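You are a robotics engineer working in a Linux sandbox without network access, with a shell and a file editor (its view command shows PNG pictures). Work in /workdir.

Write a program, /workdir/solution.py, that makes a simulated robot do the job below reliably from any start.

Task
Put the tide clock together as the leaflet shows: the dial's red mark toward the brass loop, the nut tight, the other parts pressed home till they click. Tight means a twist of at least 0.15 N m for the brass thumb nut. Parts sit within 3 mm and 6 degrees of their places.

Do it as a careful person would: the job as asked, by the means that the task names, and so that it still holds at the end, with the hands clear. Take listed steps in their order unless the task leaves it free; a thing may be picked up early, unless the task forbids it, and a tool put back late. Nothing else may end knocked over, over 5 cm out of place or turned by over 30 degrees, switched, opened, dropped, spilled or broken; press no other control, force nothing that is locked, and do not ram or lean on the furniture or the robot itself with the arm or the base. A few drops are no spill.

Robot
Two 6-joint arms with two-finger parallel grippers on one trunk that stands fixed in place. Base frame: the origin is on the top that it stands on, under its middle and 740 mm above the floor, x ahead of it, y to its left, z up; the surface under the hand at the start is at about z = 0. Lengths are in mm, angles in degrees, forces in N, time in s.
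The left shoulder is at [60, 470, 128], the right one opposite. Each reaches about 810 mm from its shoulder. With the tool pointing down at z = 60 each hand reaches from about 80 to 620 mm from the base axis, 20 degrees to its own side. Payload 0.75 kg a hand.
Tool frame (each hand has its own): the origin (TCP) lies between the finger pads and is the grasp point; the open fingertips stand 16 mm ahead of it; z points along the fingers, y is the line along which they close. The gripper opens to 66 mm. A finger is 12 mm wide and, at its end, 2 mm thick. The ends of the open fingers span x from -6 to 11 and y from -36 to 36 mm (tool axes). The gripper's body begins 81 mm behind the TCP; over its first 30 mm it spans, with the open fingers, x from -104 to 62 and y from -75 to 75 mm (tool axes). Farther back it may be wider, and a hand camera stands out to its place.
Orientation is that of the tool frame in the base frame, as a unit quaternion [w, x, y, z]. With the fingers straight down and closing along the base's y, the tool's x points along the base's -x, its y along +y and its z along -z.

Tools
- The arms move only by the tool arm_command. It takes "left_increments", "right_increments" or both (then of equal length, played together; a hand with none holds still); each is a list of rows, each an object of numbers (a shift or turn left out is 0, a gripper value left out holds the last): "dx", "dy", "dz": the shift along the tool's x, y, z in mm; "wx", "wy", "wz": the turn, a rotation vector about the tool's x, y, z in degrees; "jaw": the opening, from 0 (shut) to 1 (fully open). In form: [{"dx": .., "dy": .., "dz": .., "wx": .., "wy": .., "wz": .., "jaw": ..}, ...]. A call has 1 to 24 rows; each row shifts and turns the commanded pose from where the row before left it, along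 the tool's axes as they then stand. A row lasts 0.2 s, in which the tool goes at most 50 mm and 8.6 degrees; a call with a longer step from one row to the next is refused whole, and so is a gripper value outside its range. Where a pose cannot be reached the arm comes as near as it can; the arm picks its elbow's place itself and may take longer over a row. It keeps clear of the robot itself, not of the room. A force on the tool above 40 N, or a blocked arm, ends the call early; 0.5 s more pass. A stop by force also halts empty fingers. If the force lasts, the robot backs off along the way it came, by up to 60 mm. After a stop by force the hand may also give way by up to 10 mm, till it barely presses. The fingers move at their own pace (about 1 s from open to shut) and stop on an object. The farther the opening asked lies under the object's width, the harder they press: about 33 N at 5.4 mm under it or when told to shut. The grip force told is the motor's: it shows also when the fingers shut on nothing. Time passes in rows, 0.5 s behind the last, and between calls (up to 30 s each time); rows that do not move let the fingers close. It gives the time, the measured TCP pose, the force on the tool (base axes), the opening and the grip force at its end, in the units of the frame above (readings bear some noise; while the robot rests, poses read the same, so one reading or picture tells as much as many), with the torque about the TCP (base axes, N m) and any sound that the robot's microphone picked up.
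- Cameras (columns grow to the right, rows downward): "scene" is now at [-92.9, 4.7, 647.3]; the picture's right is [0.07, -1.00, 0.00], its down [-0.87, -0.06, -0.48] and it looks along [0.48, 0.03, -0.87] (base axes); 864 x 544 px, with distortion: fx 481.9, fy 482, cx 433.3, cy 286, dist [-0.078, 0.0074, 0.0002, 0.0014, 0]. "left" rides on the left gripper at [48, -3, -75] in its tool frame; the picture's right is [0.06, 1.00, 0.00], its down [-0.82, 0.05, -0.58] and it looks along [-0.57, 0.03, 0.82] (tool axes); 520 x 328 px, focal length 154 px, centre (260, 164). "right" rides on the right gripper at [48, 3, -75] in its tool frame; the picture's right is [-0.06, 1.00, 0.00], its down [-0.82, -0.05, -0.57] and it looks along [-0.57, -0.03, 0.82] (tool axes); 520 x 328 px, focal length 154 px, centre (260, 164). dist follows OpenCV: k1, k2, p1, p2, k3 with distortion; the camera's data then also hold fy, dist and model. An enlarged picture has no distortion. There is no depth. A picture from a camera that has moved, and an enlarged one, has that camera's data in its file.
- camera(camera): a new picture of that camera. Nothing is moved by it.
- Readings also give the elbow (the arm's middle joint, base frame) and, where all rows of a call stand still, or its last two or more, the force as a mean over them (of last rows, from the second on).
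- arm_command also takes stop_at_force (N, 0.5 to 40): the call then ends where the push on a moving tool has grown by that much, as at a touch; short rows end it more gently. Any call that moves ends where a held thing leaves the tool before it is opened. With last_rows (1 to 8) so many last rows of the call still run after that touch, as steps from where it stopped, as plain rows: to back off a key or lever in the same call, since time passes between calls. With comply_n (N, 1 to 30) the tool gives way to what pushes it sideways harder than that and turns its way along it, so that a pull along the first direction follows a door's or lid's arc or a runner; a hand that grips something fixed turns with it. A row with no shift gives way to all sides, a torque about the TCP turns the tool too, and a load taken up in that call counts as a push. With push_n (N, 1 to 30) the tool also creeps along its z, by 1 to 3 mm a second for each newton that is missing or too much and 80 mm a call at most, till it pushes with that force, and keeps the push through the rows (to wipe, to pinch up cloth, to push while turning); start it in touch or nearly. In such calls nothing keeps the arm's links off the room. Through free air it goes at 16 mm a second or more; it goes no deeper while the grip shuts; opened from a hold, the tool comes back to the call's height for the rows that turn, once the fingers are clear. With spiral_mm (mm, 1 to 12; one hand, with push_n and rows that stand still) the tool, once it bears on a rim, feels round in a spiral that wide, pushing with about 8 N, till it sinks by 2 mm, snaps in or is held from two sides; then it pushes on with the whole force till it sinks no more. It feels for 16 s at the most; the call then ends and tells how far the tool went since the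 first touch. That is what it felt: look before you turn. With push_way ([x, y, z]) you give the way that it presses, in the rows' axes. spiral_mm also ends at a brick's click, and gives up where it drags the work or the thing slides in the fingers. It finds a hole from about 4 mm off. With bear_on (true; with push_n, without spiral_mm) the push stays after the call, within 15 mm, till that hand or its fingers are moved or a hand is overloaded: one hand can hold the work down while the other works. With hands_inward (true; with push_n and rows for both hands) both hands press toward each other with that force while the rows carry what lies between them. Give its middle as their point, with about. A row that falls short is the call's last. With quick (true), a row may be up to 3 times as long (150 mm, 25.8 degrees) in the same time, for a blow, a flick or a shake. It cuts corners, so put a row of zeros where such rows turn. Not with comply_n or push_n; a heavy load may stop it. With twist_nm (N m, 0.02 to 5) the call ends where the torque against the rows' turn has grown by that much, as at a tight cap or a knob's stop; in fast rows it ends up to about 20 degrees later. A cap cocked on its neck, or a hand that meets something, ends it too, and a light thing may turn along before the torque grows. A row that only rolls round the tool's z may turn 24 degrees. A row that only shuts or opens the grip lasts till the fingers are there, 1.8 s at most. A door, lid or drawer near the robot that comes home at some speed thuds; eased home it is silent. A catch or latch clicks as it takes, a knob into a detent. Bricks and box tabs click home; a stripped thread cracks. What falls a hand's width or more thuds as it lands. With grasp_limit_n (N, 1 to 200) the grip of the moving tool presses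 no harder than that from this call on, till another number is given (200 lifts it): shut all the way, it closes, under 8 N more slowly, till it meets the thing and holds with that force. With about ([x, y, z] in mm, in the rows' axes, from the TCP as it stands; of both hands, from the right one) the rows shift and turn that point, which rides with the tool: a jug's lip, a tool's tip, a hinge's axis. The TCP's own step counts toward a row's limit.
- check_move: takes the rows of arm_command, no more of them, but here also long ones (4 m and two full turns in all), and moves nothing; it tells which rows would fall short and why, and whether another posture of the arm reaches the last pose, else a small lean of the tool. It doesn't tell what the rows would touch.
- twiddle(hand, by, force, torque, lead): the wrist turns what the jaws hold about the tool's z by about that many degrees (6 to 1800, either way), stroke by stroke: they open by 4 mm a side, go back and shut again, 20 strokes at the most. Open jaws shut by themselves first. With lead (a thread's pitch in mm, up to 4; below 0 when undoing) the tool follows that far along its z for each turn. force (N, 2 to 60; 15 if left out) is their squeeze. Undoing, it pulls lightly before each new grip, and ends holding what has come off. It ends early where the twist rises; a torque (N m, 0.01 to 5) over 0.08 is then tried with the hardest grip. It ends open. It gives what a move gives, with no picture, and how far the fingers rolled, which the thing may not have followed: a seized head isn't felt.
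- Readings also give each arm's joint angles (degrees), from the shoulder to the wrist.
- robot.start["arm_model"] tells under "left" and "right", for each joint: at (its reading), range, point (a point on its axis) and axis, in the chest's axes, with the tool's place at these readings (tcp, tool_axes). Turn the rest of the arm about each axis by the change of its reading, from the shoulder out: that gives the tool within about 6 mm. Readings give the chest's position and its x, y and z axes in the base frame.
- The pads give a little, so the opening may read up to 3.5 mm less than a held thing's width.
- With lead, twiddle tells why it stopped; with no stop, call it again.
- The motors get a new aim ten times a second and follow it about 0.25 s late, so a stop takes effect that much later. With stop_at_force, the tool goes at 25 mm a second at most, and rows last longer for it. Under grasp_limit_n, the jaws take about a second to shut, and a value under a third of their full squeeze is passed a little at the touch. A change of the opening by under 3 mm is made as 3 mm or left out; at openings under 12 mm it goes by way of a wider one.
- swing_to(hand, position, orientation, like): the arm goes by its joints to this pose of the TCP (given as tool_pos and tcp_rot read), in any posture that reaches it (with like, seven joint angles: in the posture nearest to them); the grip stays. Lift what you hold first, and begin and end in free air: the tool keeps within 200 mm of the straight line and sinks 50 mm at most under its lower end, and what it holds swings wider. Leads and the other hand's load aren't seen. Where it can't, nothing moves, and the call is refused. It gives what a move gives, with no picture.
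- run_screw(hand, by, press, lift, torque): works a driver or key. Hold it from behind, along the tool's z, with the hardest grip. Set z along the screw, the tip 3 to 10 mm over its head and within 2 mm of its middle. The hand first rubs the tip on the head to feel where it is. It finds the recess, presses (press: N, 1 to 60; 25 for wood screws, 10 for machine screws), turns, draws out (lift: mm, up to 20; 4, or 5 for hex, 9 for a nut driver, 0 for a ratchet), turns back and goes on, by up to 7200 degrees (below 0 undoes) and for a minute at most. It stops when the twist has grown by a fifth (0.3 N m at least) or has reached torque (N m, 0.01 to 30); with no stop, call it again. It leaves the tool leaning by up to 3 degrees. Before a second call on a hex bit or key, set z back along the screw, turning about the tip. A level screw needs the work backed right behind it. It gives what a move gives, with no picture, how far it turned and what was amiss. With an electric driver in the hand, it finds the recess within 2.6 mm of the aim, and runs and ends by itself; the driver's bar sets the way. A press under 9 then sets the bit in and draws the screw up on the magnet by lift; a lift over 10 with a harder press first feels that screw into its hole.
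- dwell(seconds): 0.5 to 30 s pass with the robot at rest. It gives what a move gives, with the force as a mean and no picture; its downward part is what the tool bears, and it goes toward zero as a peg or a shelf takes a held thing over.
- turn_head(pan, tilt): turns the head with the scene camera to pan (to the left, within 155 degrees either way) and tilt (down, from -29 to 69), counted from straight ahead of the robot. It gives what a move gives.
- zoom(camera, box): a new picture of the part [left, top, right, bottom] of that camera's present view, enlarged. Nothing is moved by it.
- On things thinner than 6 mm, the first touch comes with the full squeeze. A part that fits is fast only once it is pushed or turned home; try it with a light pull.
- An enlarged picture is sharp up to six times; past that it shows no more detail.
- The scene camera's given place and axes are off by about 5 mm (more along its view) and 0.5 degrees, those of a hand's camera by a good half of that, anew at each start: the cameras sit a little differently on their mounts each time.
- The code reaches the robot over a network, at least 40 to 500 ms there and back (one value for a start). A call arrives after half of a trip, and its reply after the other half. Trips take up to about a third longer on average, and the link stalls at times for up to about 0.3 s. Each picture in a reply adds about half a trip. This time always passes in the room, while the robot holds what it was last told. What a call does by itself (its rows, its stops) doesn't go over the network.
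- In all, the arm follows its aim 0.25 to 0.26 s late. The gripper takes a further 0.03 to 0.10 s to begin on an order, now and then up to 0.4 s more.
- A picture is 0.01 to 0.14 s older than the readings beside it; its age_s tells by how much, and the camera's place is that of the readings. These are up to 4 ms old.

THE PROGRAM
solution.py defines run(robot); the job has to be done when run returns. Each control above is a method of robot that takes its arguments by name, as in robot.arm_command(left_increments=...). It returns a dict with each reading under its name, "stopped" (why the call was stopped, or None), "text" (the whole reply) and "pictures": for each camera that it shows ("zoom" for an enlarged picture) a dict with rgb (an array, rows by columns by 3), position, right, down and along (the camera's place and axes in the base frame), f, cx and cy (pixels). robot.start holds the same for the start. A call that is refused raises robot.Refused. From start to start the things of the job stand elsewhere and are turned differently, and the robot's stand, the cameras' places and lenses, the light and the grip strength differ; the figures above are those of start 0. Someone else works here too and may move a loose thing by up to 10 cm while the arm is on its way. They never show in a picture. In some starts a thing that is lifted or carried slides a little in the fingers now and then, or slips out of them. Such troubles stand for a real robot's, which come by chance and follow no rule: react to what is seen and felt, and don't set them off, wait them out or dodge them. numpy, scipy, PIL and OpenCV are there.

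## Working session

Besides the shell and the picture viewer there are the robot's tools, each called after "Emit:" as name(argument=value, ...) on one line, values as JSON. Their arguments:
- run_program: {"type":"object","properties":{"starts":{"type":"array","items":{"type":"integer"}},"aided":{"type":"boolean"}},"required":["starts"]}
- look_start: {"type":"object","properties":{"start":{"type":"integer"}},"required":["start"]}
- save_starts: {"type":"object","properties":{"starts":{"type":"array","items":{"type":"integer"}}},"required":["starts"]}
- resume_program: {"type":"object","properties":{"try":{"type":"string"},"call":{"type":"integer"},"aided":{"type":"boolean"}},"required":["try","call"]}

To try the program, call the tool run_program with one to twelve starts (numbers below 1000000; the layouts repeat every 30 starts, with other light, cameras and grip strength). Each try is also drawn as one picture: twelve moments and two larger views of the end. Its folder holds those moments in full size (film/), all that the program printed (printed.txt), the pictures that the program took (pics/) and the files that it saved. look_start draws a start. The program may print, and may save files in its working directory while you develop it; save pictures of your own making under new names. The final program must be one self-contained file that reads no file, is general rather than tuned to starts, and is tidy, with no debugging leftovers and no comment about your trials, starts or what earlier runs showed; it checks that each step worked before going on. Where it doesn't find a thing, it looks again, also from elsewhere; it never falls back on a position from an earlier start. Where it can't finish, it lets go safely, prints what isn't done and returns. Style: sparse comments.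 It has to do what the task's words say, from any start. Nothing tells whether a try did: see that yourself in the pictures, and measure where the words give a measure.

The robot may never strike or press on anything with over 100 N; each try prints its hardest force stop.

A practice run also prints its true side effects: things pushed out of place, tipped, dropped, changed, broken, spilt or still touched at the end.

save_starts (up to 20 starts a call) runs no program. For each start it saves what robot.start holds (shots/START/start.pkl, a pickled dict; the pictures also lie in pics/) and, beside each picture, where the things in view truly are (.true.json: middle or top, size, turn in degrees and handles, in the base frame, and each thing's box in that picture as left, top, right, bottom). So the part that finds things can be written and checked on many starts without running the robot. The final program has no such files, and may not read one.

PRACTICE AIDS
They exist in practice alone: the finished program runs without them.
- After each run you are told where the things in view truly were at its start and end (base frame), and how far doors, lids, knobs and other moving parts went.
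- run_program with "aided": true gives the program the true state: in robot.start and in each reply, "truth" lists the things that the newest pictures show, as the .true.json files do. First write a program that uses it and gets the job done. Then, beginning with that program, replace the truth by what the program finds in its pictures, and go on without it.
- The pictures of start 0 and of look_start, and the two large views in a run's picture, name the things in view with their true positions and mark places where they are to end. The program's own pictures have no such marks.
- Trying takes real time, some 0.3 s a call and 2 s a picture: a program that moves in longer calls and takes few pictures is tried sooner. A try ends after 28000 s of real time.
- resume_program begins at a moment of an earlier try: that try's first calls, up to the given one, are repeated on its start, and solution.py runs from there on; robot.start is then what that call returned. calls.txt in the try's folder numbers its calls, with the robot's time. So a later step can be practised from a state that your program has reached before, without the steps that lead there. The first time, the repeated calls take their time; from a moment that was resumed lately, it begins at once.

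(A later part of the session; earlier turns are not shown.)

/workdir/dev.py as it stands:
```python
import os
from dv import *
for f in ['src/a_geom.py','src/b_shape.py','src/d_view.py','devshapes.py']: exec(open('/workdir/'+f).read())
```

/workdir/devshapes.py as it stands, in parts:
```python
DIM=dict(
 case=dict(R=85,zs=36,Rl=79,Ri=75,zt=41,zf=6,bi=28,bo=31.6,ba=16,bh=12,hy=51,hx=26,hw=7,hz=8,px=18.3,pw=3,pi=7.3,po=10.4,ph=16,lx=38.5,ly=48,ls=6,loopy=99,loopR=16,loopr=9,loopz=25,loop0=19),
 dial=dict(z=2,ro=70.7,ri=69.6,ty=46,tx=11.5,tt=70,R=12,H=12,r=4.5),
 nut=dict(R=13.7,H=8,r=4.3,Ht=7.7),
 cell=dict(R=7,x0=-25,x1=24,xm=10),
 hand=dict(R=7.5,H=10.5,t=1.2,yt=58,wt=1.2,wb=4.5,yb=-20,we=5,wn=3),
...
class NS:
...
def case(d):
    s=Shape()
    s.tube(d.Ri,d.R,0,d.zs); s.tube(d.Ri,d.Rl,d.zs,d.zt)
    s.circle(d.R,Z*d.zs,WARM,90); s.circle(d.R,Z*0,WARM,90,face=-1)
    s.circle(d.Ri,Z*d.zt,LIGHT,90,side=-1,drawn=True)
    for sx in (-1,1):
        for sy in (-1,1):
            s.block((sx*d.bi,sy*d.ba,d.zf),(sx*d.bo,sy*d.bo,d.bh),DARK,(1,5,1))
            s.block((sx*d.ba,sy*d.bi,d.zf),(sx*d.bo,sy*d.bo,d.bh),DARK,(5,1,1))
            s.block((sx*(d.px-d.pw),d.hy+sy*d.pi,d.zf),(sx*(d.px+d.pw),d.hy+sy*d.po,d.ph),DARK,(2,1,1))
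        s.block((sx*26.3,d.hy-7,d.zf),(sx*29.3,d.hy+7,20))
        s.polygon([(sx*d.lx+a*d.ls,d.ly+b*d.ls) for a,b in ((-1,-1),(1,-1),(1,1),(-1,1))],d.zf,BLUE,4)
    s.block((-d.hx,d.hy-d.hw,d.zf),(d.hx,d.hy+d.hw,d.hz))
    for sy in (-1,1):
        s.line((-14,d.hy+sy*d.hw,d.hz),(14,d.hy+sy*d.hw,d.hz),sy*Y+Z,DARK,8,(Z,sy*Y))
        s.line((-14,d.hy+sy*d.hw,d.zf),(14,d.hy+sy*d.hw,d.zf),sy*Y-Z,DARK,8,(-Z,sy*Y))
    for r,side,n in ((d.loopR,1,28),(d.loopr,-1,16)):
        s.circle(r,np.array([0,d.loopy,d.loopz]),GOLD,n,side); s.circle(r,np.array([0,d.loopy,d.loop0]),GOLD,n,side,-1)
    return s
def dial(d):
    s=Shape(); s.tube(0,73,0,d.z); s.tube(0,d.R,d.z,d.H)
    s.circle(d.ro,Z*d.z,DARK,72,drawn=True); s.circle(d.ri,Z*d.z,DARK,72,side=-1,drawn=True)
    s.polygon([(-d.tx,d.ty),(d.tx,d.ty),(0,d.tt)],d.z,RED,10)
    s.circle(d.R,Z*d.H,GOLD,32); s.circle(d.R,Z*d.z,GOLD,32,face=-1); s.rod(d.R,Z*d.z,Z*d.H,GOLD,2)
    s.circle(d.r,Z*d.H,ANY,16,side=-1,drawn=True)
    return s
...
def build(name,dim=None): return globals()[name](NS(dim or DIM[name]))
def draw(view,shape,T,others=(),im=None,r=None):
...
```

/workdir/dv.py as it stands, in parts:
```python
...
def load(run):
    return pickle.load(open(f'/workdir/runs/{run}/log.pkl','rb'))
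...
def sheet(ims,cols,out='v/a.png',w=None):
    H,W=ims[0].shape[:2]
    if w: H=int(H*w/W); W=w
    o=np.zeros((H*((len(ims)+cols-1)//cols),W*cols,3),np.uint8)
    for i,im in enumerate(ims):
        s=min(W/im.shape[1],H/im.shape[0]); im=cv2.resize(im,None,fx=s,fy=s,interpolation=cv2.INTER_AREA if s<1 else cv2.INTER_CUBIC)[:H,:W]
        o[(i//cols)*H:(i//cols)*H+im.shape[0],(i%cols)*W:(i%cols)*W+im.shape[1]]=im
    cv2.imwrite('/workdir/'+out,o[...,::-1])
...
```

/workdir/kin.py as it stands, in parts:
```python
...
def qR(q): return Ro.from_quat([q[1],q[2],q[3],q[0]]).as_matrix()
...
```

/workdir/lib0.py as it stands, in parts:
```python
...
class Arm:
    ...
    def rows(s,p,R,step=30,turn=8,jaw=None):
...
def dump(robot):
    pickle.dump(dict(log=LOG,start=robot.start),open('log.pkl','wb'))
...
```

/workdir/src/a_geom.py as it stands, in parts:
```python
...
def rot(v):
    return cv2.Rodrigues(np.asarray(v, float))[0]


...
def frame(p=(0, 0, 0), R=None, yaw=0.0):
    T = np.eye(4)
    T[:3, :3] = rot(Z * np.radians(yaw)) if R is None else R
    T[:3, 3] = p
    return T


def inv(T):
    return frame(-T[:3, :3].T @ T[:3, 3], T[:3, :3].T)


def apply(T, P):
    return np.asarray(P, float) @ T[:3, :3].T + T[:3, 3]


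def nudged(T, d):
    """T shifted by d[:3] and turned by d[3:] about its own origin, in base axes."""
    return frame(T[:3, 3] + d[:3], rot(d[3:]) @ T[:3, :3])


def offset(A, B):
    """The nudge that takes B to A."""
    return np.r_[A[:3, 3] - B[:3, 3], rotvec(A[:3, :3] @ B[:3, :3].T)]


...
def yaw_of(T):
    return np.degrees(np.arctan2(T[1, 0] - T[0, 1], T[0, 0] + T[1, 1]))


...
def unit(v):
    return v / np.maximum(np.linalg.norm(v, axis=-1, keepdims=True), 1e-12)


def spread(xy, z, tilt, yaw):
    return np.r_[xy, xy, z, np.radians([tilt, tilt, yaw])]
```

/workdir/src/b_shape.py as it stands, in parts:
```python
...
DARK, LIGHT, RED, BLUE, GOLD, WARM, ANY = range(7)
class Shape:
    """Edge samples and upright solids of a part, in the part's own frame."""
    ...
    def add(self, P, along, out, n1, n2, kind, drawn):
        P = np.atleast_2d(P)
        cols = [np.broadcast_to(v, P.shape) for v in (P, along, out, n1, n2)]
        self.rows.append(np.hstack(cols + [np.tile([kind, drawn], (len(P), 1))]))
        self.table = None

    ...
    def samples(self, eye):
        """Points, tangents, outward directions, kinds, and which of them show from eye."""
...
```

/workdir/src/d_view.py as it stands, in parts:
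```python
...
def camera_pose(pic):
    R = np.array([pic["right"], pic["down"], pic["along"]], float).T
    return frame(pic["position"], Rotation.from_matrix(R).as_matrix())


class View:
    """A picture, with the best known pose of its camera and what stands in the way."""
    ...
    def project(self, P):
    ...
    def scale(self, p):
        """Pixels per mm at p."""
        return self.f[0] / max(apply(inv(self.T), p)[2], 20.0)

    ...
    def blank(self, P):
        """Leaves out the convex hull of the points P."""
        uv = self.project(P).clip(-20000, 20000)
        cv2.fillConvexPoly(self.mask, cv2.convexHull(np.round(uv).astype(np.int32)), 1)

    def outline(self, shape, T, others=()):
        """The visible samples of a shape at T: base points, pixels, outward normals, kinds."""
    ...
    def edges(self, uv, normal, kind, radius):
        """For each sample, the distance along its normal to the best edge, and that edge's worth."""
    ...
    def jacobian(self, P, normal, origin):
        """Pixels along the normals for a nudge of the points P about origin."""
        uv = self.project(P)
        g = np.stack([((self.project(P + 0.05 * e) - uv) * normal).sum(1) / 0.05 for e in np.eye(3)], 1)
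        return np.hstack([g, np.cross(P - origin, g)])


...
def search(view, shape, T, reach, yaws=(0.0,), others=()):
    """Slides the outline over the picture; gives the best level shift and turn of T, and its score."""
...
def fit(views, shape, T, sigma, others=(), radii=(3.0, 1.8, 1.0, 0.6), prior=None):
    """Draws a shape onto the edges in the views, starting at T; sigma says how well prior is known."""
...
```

View /workdir/v/b.png

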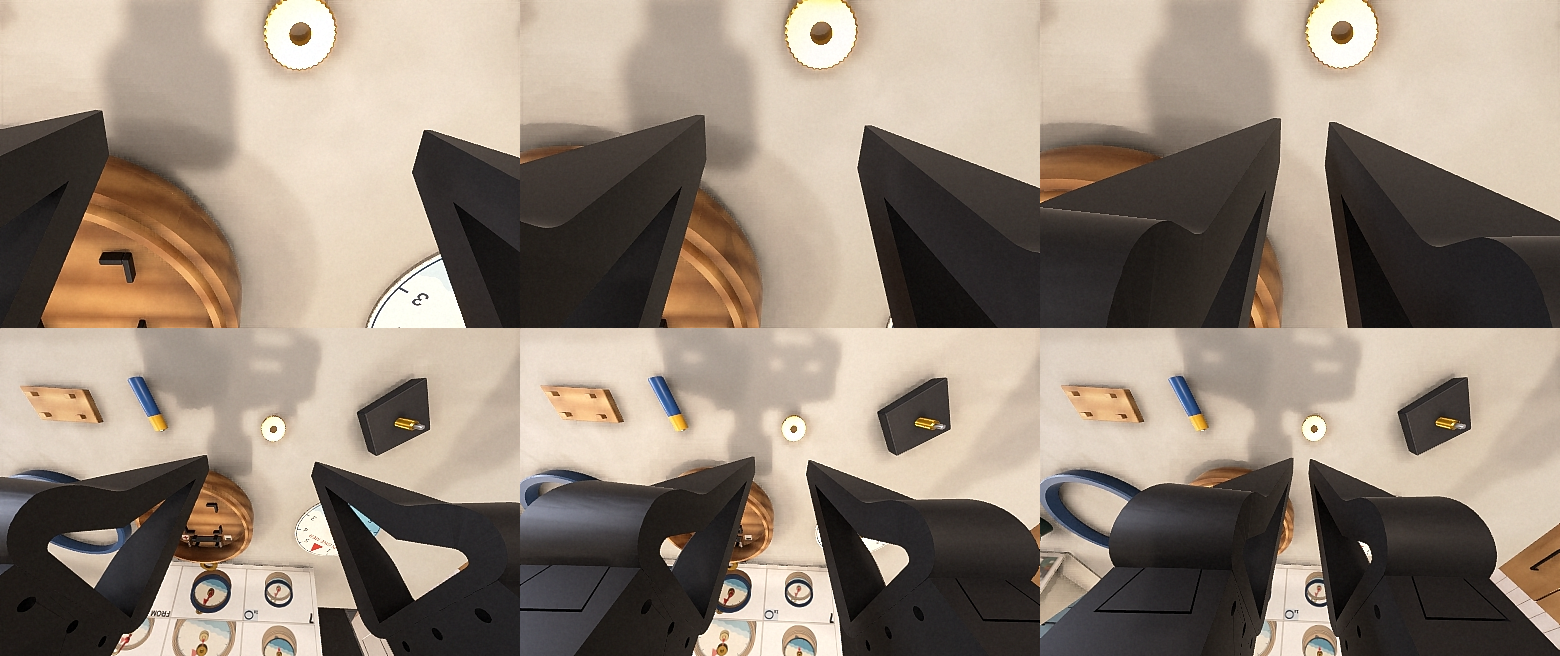

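```bash
cd /workdir; python3 - <<'EOF'
from dev import *
from kin import qR
D=load('008_start0')
for side,m in [('left',[47.66,-2.95,-75.58]),('right',[47.64,2.66,-74.93])]:
  last=None
  for e in D['log']:
    if e.get('side')==side and not e['tag'].startswith('s_'):
        d=e['read']; Tt=frame(d[side+'_tool_pos'],qR(d[side+'_tcp_rot'])); C=camera_pose(e['pic']); M=inv(Tt)@C
        if e['tag'].endswith('full'): s=f"{side} {e['tag']} {yaw_of(Tt@np.diag([-1,1,-1,1])):.0f} {M[:3,3]-m} {C[:3,3]-apply(Tt,m)}"; last=C
        else: print(s, C[:3,3]-last[:3,3])
EOF
```

```text
left dial_full 0 [-0.01  0.29 -0.07] [0.   0.29 0.07] [-0.1  0.1  0. ]
left dial_full -70 [ 0.06  0.71 -0.04] [0.64 0.3  0.04] [0. 0. 0.]
left dial_full 70 [-0.66  0.25 -0.31] [-0.01  0.71  0.3 ] [0.1 0.  0.1]
left mov_full 0 [0.04 0.59 0.03] [-0.04  0.59 -0.04] [ 0.   0.  -0.1]
left mov_full -70 [ 0.34  0.17 -0.07] [0.04 0.37 0.07] [0. 0. 0.]
left mov_full 70 [-0.79 -0.14 -0.31] [0.4  0.69 0.31] [0.  0.  0.1]
left nut_full 0 [-0.05  0.54  0.22] [ 0.05  0.54 -0.23] [0. 0. 0.]
left nut_full -70 [ 0.24  0.24 -0.03] [0.14 0.3  0.04] [0.  0.1 0. ]
left nut_full 70 [-0.8  -0.05 -0.17] [0.32 0.73 0.17] [ 0.  -0.1  0. ]
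left cell_full -0 [-0.07  0.6   0.02] [ 0.07  0.6  -0.02] [0. 0. 0.]
left cell_full -70 [ 0.23  0.27 -0.02] [0.18 0.3  0.03] [0.  0.1 0. ]
left cell_full 70 [-0.47 -0.13 -0.27] [0.28 0.39 0.28] [ 0.  -0.1  0.1]
left holder_full 70 [-0.63  0.2   0.16] [ 0.03  0.66 -0.17] [ 0.   0.  -0.1]
left holder_full 0 [-0.24  0.3  -0.17] [0.24 0.3  0.18] [0. 0. 0.]
left holder_full -80 [ 0.54  0.24 -0.03] [0.15 0.57 0.03] [0.  0.  0.1]
left holder_full -160 [ 0.33 -0.28 -0.05] [0.21 0.38 0.05] [0. 0. 0.]
left jaw_full -0 [ 0.13  0.46 -0.32] [-0.13  0.46  0.32] [0.  0.  0.1]
left jaw_full -0 [-0.33  0.41 -0.41] [0.32 0.41 0.41] [0. 0. 0.]
left jaw_full -0 [-0.22  0.51 -0.31] [0.22 0.51 0.31] [ 0.5  0.1 -0.2]
right hand_full 0 [-1.25  0.96  0.31] [ 1.25  0.97 -0.28] [ 0.1 -0.1 -0.1]
right hand_full -70 [ 0.23  1.65 -0.07] [1.46 0.79 0.09] [0.1 0.1 0.1]
right hand_full 70 [-1.15 -0.74 -0.09] [1.09 0.83 0.1 ] [0. 0. 0.]
right rim_full 0 [-1.26  0.66  0.28] [ 1.25  0.67 -0.27] [ 0.  -0.1 -0.1]
right rim_full -70 [ 0.6   1.44 -0.23] [1.14 1.06 0.24] [0. 0. 0.]
right rim_full 70 [-1.28 -0.74 -0.36] [1.15 0.95 0.34] [ 0.  -0.1  0. ]
right jaw_full 0 [-1.3   0.93  0.24] [ 1.29  0.94 -0.23] [-0.1  0.   0. ]
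right jaw_full 0 [-1.2   1.08 -0.06] [1.19 1.09 0.06] [0. 0. 0.]
right jaw_full 0 [-1.15  1.13  0.03] [ 1.14  1.14 -0.03] [0.  0.  0.1]
```

```bash
cd /workdir; cat >> dev.py <<'EOF'
def joint(mk,dim,free,items,poses,priors,radii,dsig=5.0,verbose=True):
    """items: (view, pose index, extra) ; priors: (T,sigma) per pose. mk(dim,extra)->Shape"""
    dim=dict(dim); dim0=dict(dim); nf=len(free)
    for radius in radii:
        N=nf+6*len(poses); rows=[]; cache={}
        for view,g,ex in items:
            if ex not in cache: cache[ex]=[mk(dim,ex)]+[mk({**dim,k:dim[k]+0.05},ex) for k in free]
            sh=cache[ex]; T=poses[g]
            P,uv,n,kind,keep=view.outline(sh[0],T)
            if not len(P): continue
            px=view.scale(T[:3,3]); r=max(radius*px,2.); d,w=view.edges(uv,n,kind,r); noise=np.hypot(.35,.07*px)
            J=np.zeros((len(P),N)); J[:,nf+6*g:nf+6*g+6]=view.jacobian(P,n,T[:3,3]); eye=apply(inv(T),view.T[:3,3])
            for i in range(nf): J[:,i]=((view.project(apply(T,sh[i+1].samples(eye)[0][keep]))-uv)*n).sum(1)/0.05
            rows.append(np.c_[J/noise,d/noise,w,np.full(len(d),r/noise)])
        A=np.vstack(rows); J,d,w0,r=A[:,:N],A[:,N],A[:,N+1],A[:,N+2]
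        S=np.r_[np.full(nf,1/dsig**2),np.concatenate([1/np.asarray(s)**2 for _,s in priors])]
        b=np.r_[[dim0[k]-dim[k] for k in free],np.concatenate([offset(p,T) for (p,_),T in zip(priors,poses)])]
        step=np.zeros(N)
        for width in (.6,.45,.3,.3):
            w=0.3*w0/(1+((d-J@step)/np.maximum(width*r,1.5))**2)**2
            H=J.T@(w[:,None]*J)+np.diag(S); step=np.linalg.solve(H,J.T@(w*d)+S*b)
        for i,k in enumerate(free): dim[k]+=step[i]
        poses=[nudged(T,step[nf+6*g:nf+6*g+6]) for g,T in enumerate(poses)]
    sd=np.sqrt(np.diag(np.linalg.inv(H)))
    if verbose: print('inl %.2f'%np.mean((np.abs(d-J@step)<3)&(w0>.15)),' '.join(f'{k}={dim[k]:.2f}({sd[i]:.2f})' for i,k in enumerate(free)))
    return dim,poses
MOUNT=dict(left=frame([47.66,-2.95,-75.58],rot(np.radians([-28.08,-26.45,83.61]))),right=frame([47.64,2.66,-74.93],rot(np.radians([-26.88,-28.51,90.22]))))
def fingers(d,w):
    s=Shape(); s.hides=lambda P,eye,margin=0: np.zeros(len(P),bool)
    for sy in (-1,1):
        y=lambda v:sy*(w/2+v)
        A,B,C=(d.bx,y(d.at),d.bz),(d.bx,y(0),d.bz),(d.cx,y(0),d.cz)
        Dd=(d.dx,y(d.dy),-15);E=(d.ex,y(d.ey),-15)
        for a,b,out,n in ((A,Dd,X+Z,14),(A,B,X+Z,2),(B,C,-sy*Y+Z,10),(C,E,-sy*Y-X,14)):
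            a=np.array(a);b=np.array(b); t=(np.arange(n)[:,None]+1.)/(n+1)
            s.add(a+t*(b-a),unit(b-a),out,-Z,-Z,DARK,True)
    return s
EOF
cat > t2.py <<'EOF'
from dev import *
D=load('008_start0')
items=[];poses=[];pri=[]
for side in ['left','right']:
    for s in range(20):
        d=pickle.load(open(f'shots/{s}/start.pkl','rb')); g=len(poses); poses.append(np.eye(4)); pri.append((np.eye(4),spread(2,2,.3,.3)))
        items.append((View(d['pictures'][side],MOUNT[side]),g,d[side+'_grip_width']))
        if s==0:
            for e in D['log']:
                if e['tag'] in('jaw','jaw_full') and e['side']==side: items.append((View(e['pic'],MOUNT[side]),g,e['read'][side+'_grip_width']))
dim=dict(bx=7,bz=16,at=1.5,cx=-4.5,cz=16,dx=13,dy=18,ex=-9,ey=0)
mk=lambda d,w:fingers(NS(d),w)
for g in range(40):
    v,_,w=[i for i in items if i[1]==g][0]
    poses[g]=fit([v],mk(dim,w),np.eye(4),spread(3,2,.1,.1),radii=(8,6,4,3)).T
dim,poses=joint(mk,dim,list(dim),items,poses,pri,(6,4,4,3,2,2,1,1,.6,.6),dsig=10)
A=np.array([offset(T,np.eye(4)) for T in poses]); A[:,3:]*=57.3
print(A[:20].mean(0),A[20:].mean(0),A.std(0),np.abs(A).max(0),A[0],A[20])
sheet([draw(v,mk(dim,w),poses[g]) for v,g,w in items[1:7]],3)
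EOF
python3 t2.py
```

```text
inl 0.97 bx=8.28(0.32) bz=15.84(0.33) at=1.72(0.11) cx=-1.56(0.32) cz=15.73(0.33) dx=14.42(0.34) dy=15.62(0.36) ex=-12.35(0.36) ey=2.95(0.07)
[-0.15  0.1  -0.79  0.01 -0.01  0.05] [ 0.16  0.03  0.79 -0.01  0.01 -0.07] [2.09 1.39 3.47 0.09 0.06 0.15] [4.24 2.73 7.85 0.19 0.15 0.34] [ 2.3   0.37 -2.69 -0.01 -0.06  0.15] [-2.36 -1.82  1.35  0.19  0.06 -0.21]
```

View /workdir/v/a.png

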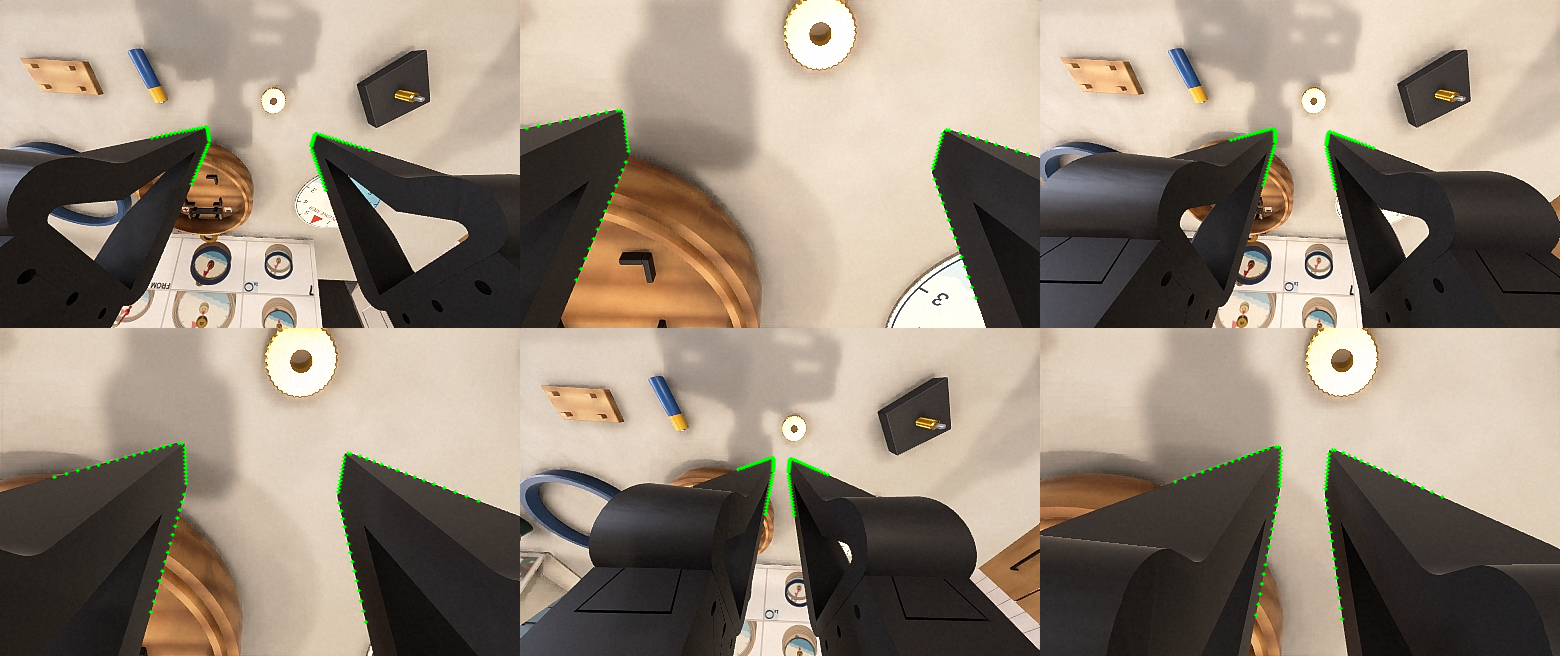

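```bash
cd /workdir; cat >> dev.py <<'EOF'
def mask_fingers(view,Ttool,w):
    for sy in (-1,1):
        P=np.array([(9.5,-0.7,16.5),(9.5,3,16.5),(-3,-0.7,16.5),(15.5,17,-14),(-14,2,-15),(-26,5,-50),(20,32,-40),(-26,32,-50)],float)
        P[:,1]=sy*(w/2+P[:,1]); view.blank(apply(Ttool,P))
        P=np.array([(23,2,-25),(23,32,-25),(23,2,-62),(23,32,-62),(-20,4,-50),(-20,32,-50)],float)
        P[:,1]=sy*(w/2+P[:,1]); view.blank(apply(Ttool,P))
ERR0=dict(left=frame([2.3,.37,-2.69]),right=frame([-2.36,-1.82,1.35]))
def hview(pic,side,w=66):
    v=View(pic); mask_fingers(v,v.T@inv(MOUNT[side])@ERR0[side],w); return v
EOF
sed -i 's/ dial=dict(z=2,/ dial=dict(Ro=73,z=2,/; s/^    s.polygon(\[(-d.tx/    s.circle(d.Ro,Z*d.z,ANY,72)\n    s.polygon([(-d.tx/' devshapes.py
cat > t3.py <<'EOF'
from dev import *
F=pickle.load(open('fits0.pkl','rb'))
ims=[]
DIM['case'].update(zf=10,bh=16,hz=12,ph=20,zs=35,loopz=25,loop0=19)
res={}
for name,fixed in [('case',['R','zt']),('dial',['Ro','H']),('rim',['R','H'])]:
    items=[];poses=[];pri=[]; P0=dict(case=frame((356,63.2,0),yaw=-87),dial=frame((378,294,0),yaw=-119),rim=frame((376,-156,0)))[name]
    for pic,T in F[name]:
        if pic['rgb'].shape[1]==864:
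            if not poses: poses.append(nudged(P0,np.r_[5.5,-8,-6.5,-.01,-.01,0])); pri.append((poses[0],spread(5,5,.3,1)))
            items.append((View(pic),0,0))
        else:
            side='right' if name=='rim' else 'left'
            g=len(poses); 
            if name=='case': T=frame(T[:3,3]*[1,1,0]+[0,0,4],rot(np.radians([2,-1,1]))@P0[:3,:3])
            poses.append(T); pri.append((T,spread(5,5,1.5,2))); items.append((hview(pic,side),g,0))
    mk=lambda d,e:build(name,d)
    dim,poses=joint(mk,DIM[name],[],items,poses,pri,(5,4,3,3))
    dim,poses=joint(mk,dim,[k for k in dim if k not in fixed],items,poses,pri,(4,3,3,2,2,2,1.5,1,1,1,.6,.6))
    for T in poses: d=offset(T,P0); print(d[:3],np.degrees(d[3:]))
    res[name]=(dim,poses)
    for v,g,_ in ([items[i] for i in (0,1,4,7,9,14)] if name=='case' else items[:1]+items[-2:]): 
        im=draw(v,mk(dim,0),poses[g]); im[v.mask>0]=im[v.mask>0]//2+60; ims.append(im)
sheet(ims,3,w=600)
pickle.dump(res,open('fits1.pkl','wb'))
EOF
python3 t3.py
```

```text
inl 0.64 
inl 0.89 zs=36.01(0.08) Rl=79.00(5.00) Ri=74.46(0.04) zf=11.30(0.05) bi=27.70(0.02) bo=30.96(0.02) ba=16.13(0.03) bh=17.60(0.06) hy=50.56(0.03) hx=26.00(5.00) hw=7.45(0.03) hz=12.69(0.09) px=18.02(0.02) pw=2.94(0.02) pi=7.43(0.06) po=10.38(0.04) ph=17.73(0.09) lx=38.02(0.03) ly=47.52(0.04) ls=6.03(0.01) loopy=99.03(0.08) loopR=15.92(0.05) loopr=8.83(0.05) loopz=32.82(0.14) loop0=28.24(0.15)
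[ 5.21 -8.31 -6.74] [-0.63 -0.39  0.11]
[ 1.06 -0.4   1.61] [ 1.87 -1.54  1.19]
[0.37 1.48 1.3 ] [ 1.8  -1.82  0.97]
[2.46 3.12 0.98] [ 1.58 -1.49  1.01]
[4.09 1.19 0.86] [ 1.61 -1.21  1.13]
[3.4  4.66 2.03] [ 1.69 -1.88  1.49]
[2.09 3.03 1.96] [ 1.67 -1.83  1.16]
[0.78 2.22 1.86] [ 1.68 -1.79  0.94]
[0.42 1.68 0.85] [ 1.82 -1.69  1.15]
[1.93 0.92 2.01] [ 1.86 -1.69  1.07]
[3.06 4.   1.97] [ 1.62 -1.72  1.13]
[5.06 3.2  1.92] [ 1.39 -1.53  1.13]
[5.13 1.74 1.84] [ 1.62 -1.38  1.09]
inl 0.79 
inl 0.99 z=3.10(0.08) ro=72.98(0.03) ri=71.86(0.03) ty=46.42(0.05) tx=12.03(0.08) tt=71.83(0.16) R=12.26(0.03) r=4.59(0.04)
[ 21.11   1.02 -29.05] [-0.62 -0.46 -0.05]
[ 2.72  6.51 -1.83] [ 2.   -1.09  0.44]
[ 3.54  5.88 -2.64] [ 1.7  -0.85  0.43]
[ 2.24  5.8  -1.51] [ 2.28 -0.87  0.39]
inl 0.90 
inl 0.92 Ri=73.95(0.06) Ho=15.76(0.66) zi=5.57(0.65)
[ 4.33 -8.63 -3.87] [-0.55 -0.42 -0.01]
[-2.23 -6.89 -0.86] [0.25 3.01 0.  ]
[-6.67 -7.22 -0.41] [0.28 3.22 0.01]
[-0.5  -1.9  -0.26] [ 0.5   2.72 -0.  ]
```

View /workdir/v/a.png

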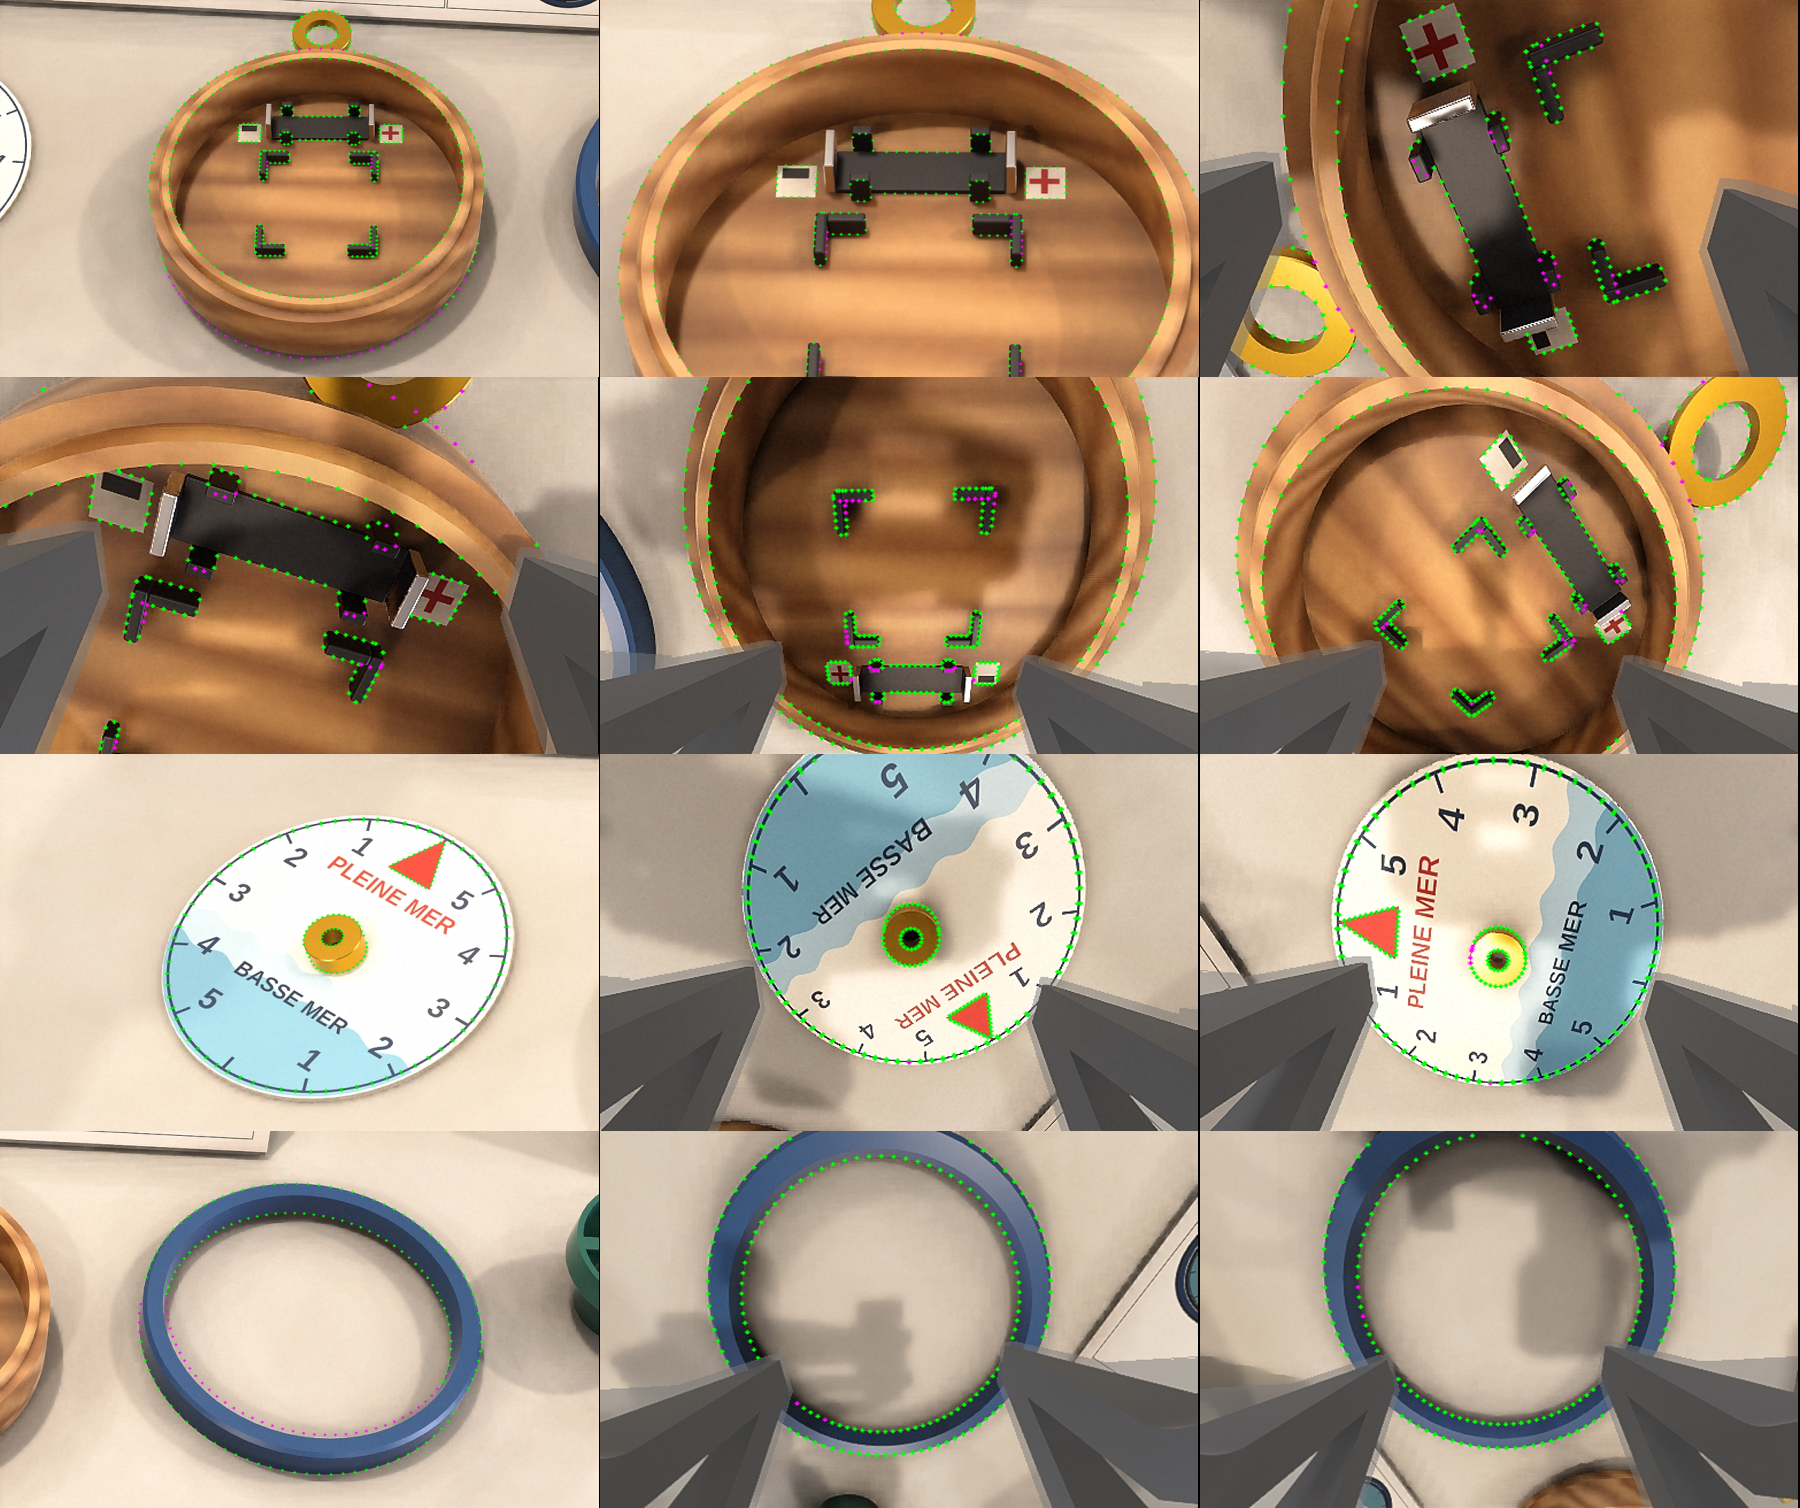

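```bash
cd /workdir; sed -i 's/^    s.circle(d.Ro,Z\*d.z,ANY,72)$//; s/s.circle(d.R,Z\*0,WARM,90,face=-1)/s.circle(d.R,Z*d.zb,WARM,90,face=-1)/' devshapes.py
cat > t4.py <<'EOF'
from dev import *
F=pickle.load(open('fits0.pkl','rb')); R1=pickle.load(open('fits1.pkl','rb'))
P0=dict(case=frame((356,63.2,0),yaw=-87),dial=frame((378,294,0),yaw=-119),nut=frame((216,166,0)),cell=frame((201,32,0),yaw=15),movement=frame((200,293,0),yaw=37),hand=frame((118,-179,0),yaw=-65)@frame((0,-19,0)),rim=frame((376,-156,0)))
DIM['case']=dict(R1['case'][0],zb=2); DIM['dial'].update(z=3,ro=71,ri=69.9,ty=45.2,tx=11.7,tt=69.9)
corr=P0['case']@inv(R1['case'][1][0])
ims=[];res={}
for name,fixed in [('case',['R','zt','Rl','hx']),('dial',['H','Ro']),('rim',['R','H']),('nut',['H']),('cell',['x0']),('movement',[]),('hand',[])]:
    items=[];poses=[];pri=[]; sh=build(name)
    for k,(pic,T) in enumerate(F[name]):
        if pic['rgb'].shape[1]==864:
            v=View(pic,corr@camera_pose(pic))
            if not poses:
                T,_=search(v,sh,P0[name],6); poses.append(T); pri.append((P0[name],spread(2,.2,.1,1) if name!='case' else spread(2,2,.5,1)))
            items.append((v,0,0))
        else:
            side='right' if name in('rim','hand') else 'left'; v=hview(pic,side)
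            if name=='case': T=R1['case'][1][len(poses)]
            sg=spread(5,5,1.5,2)
            if name in('nut','cell','movement','hand'):
                R=rot(np.radians([1.6,-1.2,0.6] if side=='left' else [-1,2.3,-4.8]))@P0[name][:3,:3]; T=frame(T[:3,3],R); sg=spread(5,5,.6,2)
            poses.append(T); pri.append((T,sg)); items.append((v,len(poses)-1,0))
    mk=lambda d,e:build(name,d)
    dim,poses=joint(mk,DIM[name],[],items,poses,pri,(3,2,2),verbose=False)
    print(name)
    dim,poses=joint(mk,dim,[k for k in dim if k not in fixed],items,poses,pri,(2,2,2,1.5,1,1,1,.6,.6) if name!='dial' else (1,1,.6,.6,.6),dsig=2)
    for T in poses[:4]: d=offset(T,P0[name]); print(d[:3],np.degrees(d[3:]))
    res[name]=(dim,poses)
    if name not in('case','dial'):
      for v,g,_ in (items[:1]+items[-1:]): ims.append(draw(v,mk(dim,0),poses[g]))
sheet(ims,4,w=440)
pickle.dump(res,open('fits2.pkl','wb'))
EOF
python3 t4.py
```

```text
case
inl 0.90 zs=36.02(0.08) Ri=74.46(0.04) zf=11.31(0.05) bi=27.70(0.02) bo=30.96(0.02) ba=16.13(0.03) bh=17.60(0.06) hy=50.56(0.03) hw=7.45(0.03) hz=12.69(0.09) px=18.02(0.02) pw=2.94(0.02) pi=7.44(0.06) po=10.38(0.04) ph=17.73(0.09) lx=38.02(0.03) ly=47.52(0.03) ls=6.03(0.01) loopy=99.02(0.08) loopR=15.91(0.05) loopr=8.83(0.05) loopz=32.84(0.14) loop0=28.26(0.15) zb=3.74(0.19)
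[ 0.  0. -0.] [-0.  0. -0.]
[ 1.07 -0.39  1.59] [ 1.88 -1.55  1.19]
[0.38 1.49 1.26] [ 1.79 -1.87  0.97]
[2.47 3.11 0.96] [ 1.57 -1.5   1.01]
dial
inl 0.99 z=3.41(0.08) ro=70.79(0.03) ri=69.70(0.03) ty=45.02(0.05) tx=11.67(0.08) tt=69.67(0.16) R=11.89(0.03) r=4.45(0.04)
[1.54 0.57 0.01] [ 0.01 -0.07 -0.16]
[0.78 6.25 3.49] [ 1.98 -1.05  0.45]
[2.68 7.44 2.62] [ 1.76 -0.82  0.42]
[1.53 3.93 3.71] [ 2.19 -0.85  0.38]
rim
inl 0.90 Ri=73.93(0.06) Ho=17.94(0.23) zi=7.81(0.29)
[-2.92  0.29 -0.07] [-0.05 -0.09 -0.  ]
[-2.35 -6.88 -3.05] [0.26 3.02 0.  ]
[-6.79 -7.2  -2.59] [0.3  3.24 0.01]
[-0.61 -1.89 -2.45] [ 0.51  2.72 -0.  ]
nut
inl 0.88 R=13.58(0.05) r=4.27(0.02) Ht=7.40(0.57)
[1.21 1.28 0.  ] [-0. -0. -0.]
[1.96 1.33 3.34] [ 1.54 -1.21  0.58]
[3.47 3.07 3.32] [ 1.54 -1.23  0.58]
[ 2.66 -1.26  3.81] [ 1.5  -1.33  0.54]
cell
inl 0.96 R=6.85(0.02) x1=23.57(0.10) xm=8.85(0.08)
[-0.13  0.94 -0.  ] [-0.    0.01 -0.49]
[0.93 0.42 3.42] [ 1.53 -0.97  0.01]
[2.74 1.71 2.63] [ 1.64 -1.39 -0.32]
[ 2.01 -1.45  2.38] [ 1.61 -1.25  0.3 ]
movement
inl 0.88 a=26.57(0.04) h=16.96(0.16) r=4.00(0.03) hb=36.37(0.28) rp=1.97(0.04) hp=45.34(0.22)
[1.85 2.35 0.02] [ 0.12  0.13 -0.37]
[4.51 4.28 4.09] [ 1.23 -1.54 -0.11]
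[5.29 6.97 4.86] [ 1.59 -1.43  0.01]
[4.52 2.3  4.64] [ 1.75 -1.26 -0.14]
hand
inl 0.95 R=7.44(0.05) H=11.14(0.30) t=1.11(0.19) yt=58.14(0.14) wt=1.49(0.04) wb=4.20(0.04) yb=-20.01(0.07) we=5.29(0.08) wn=3.54(0.08)
[-2.2   2.13 -0.01] [ 0.01 -0.   -0.36]
[ 2.42 -9.56 -0.13] [-1.23  2.64 -5.14]
[-1.94 -9.24  1.82] [-1.46  2.25 -5.  ]
[ 3.56 -4.84  0.87] [-0.68  1.9  -5.17]
```

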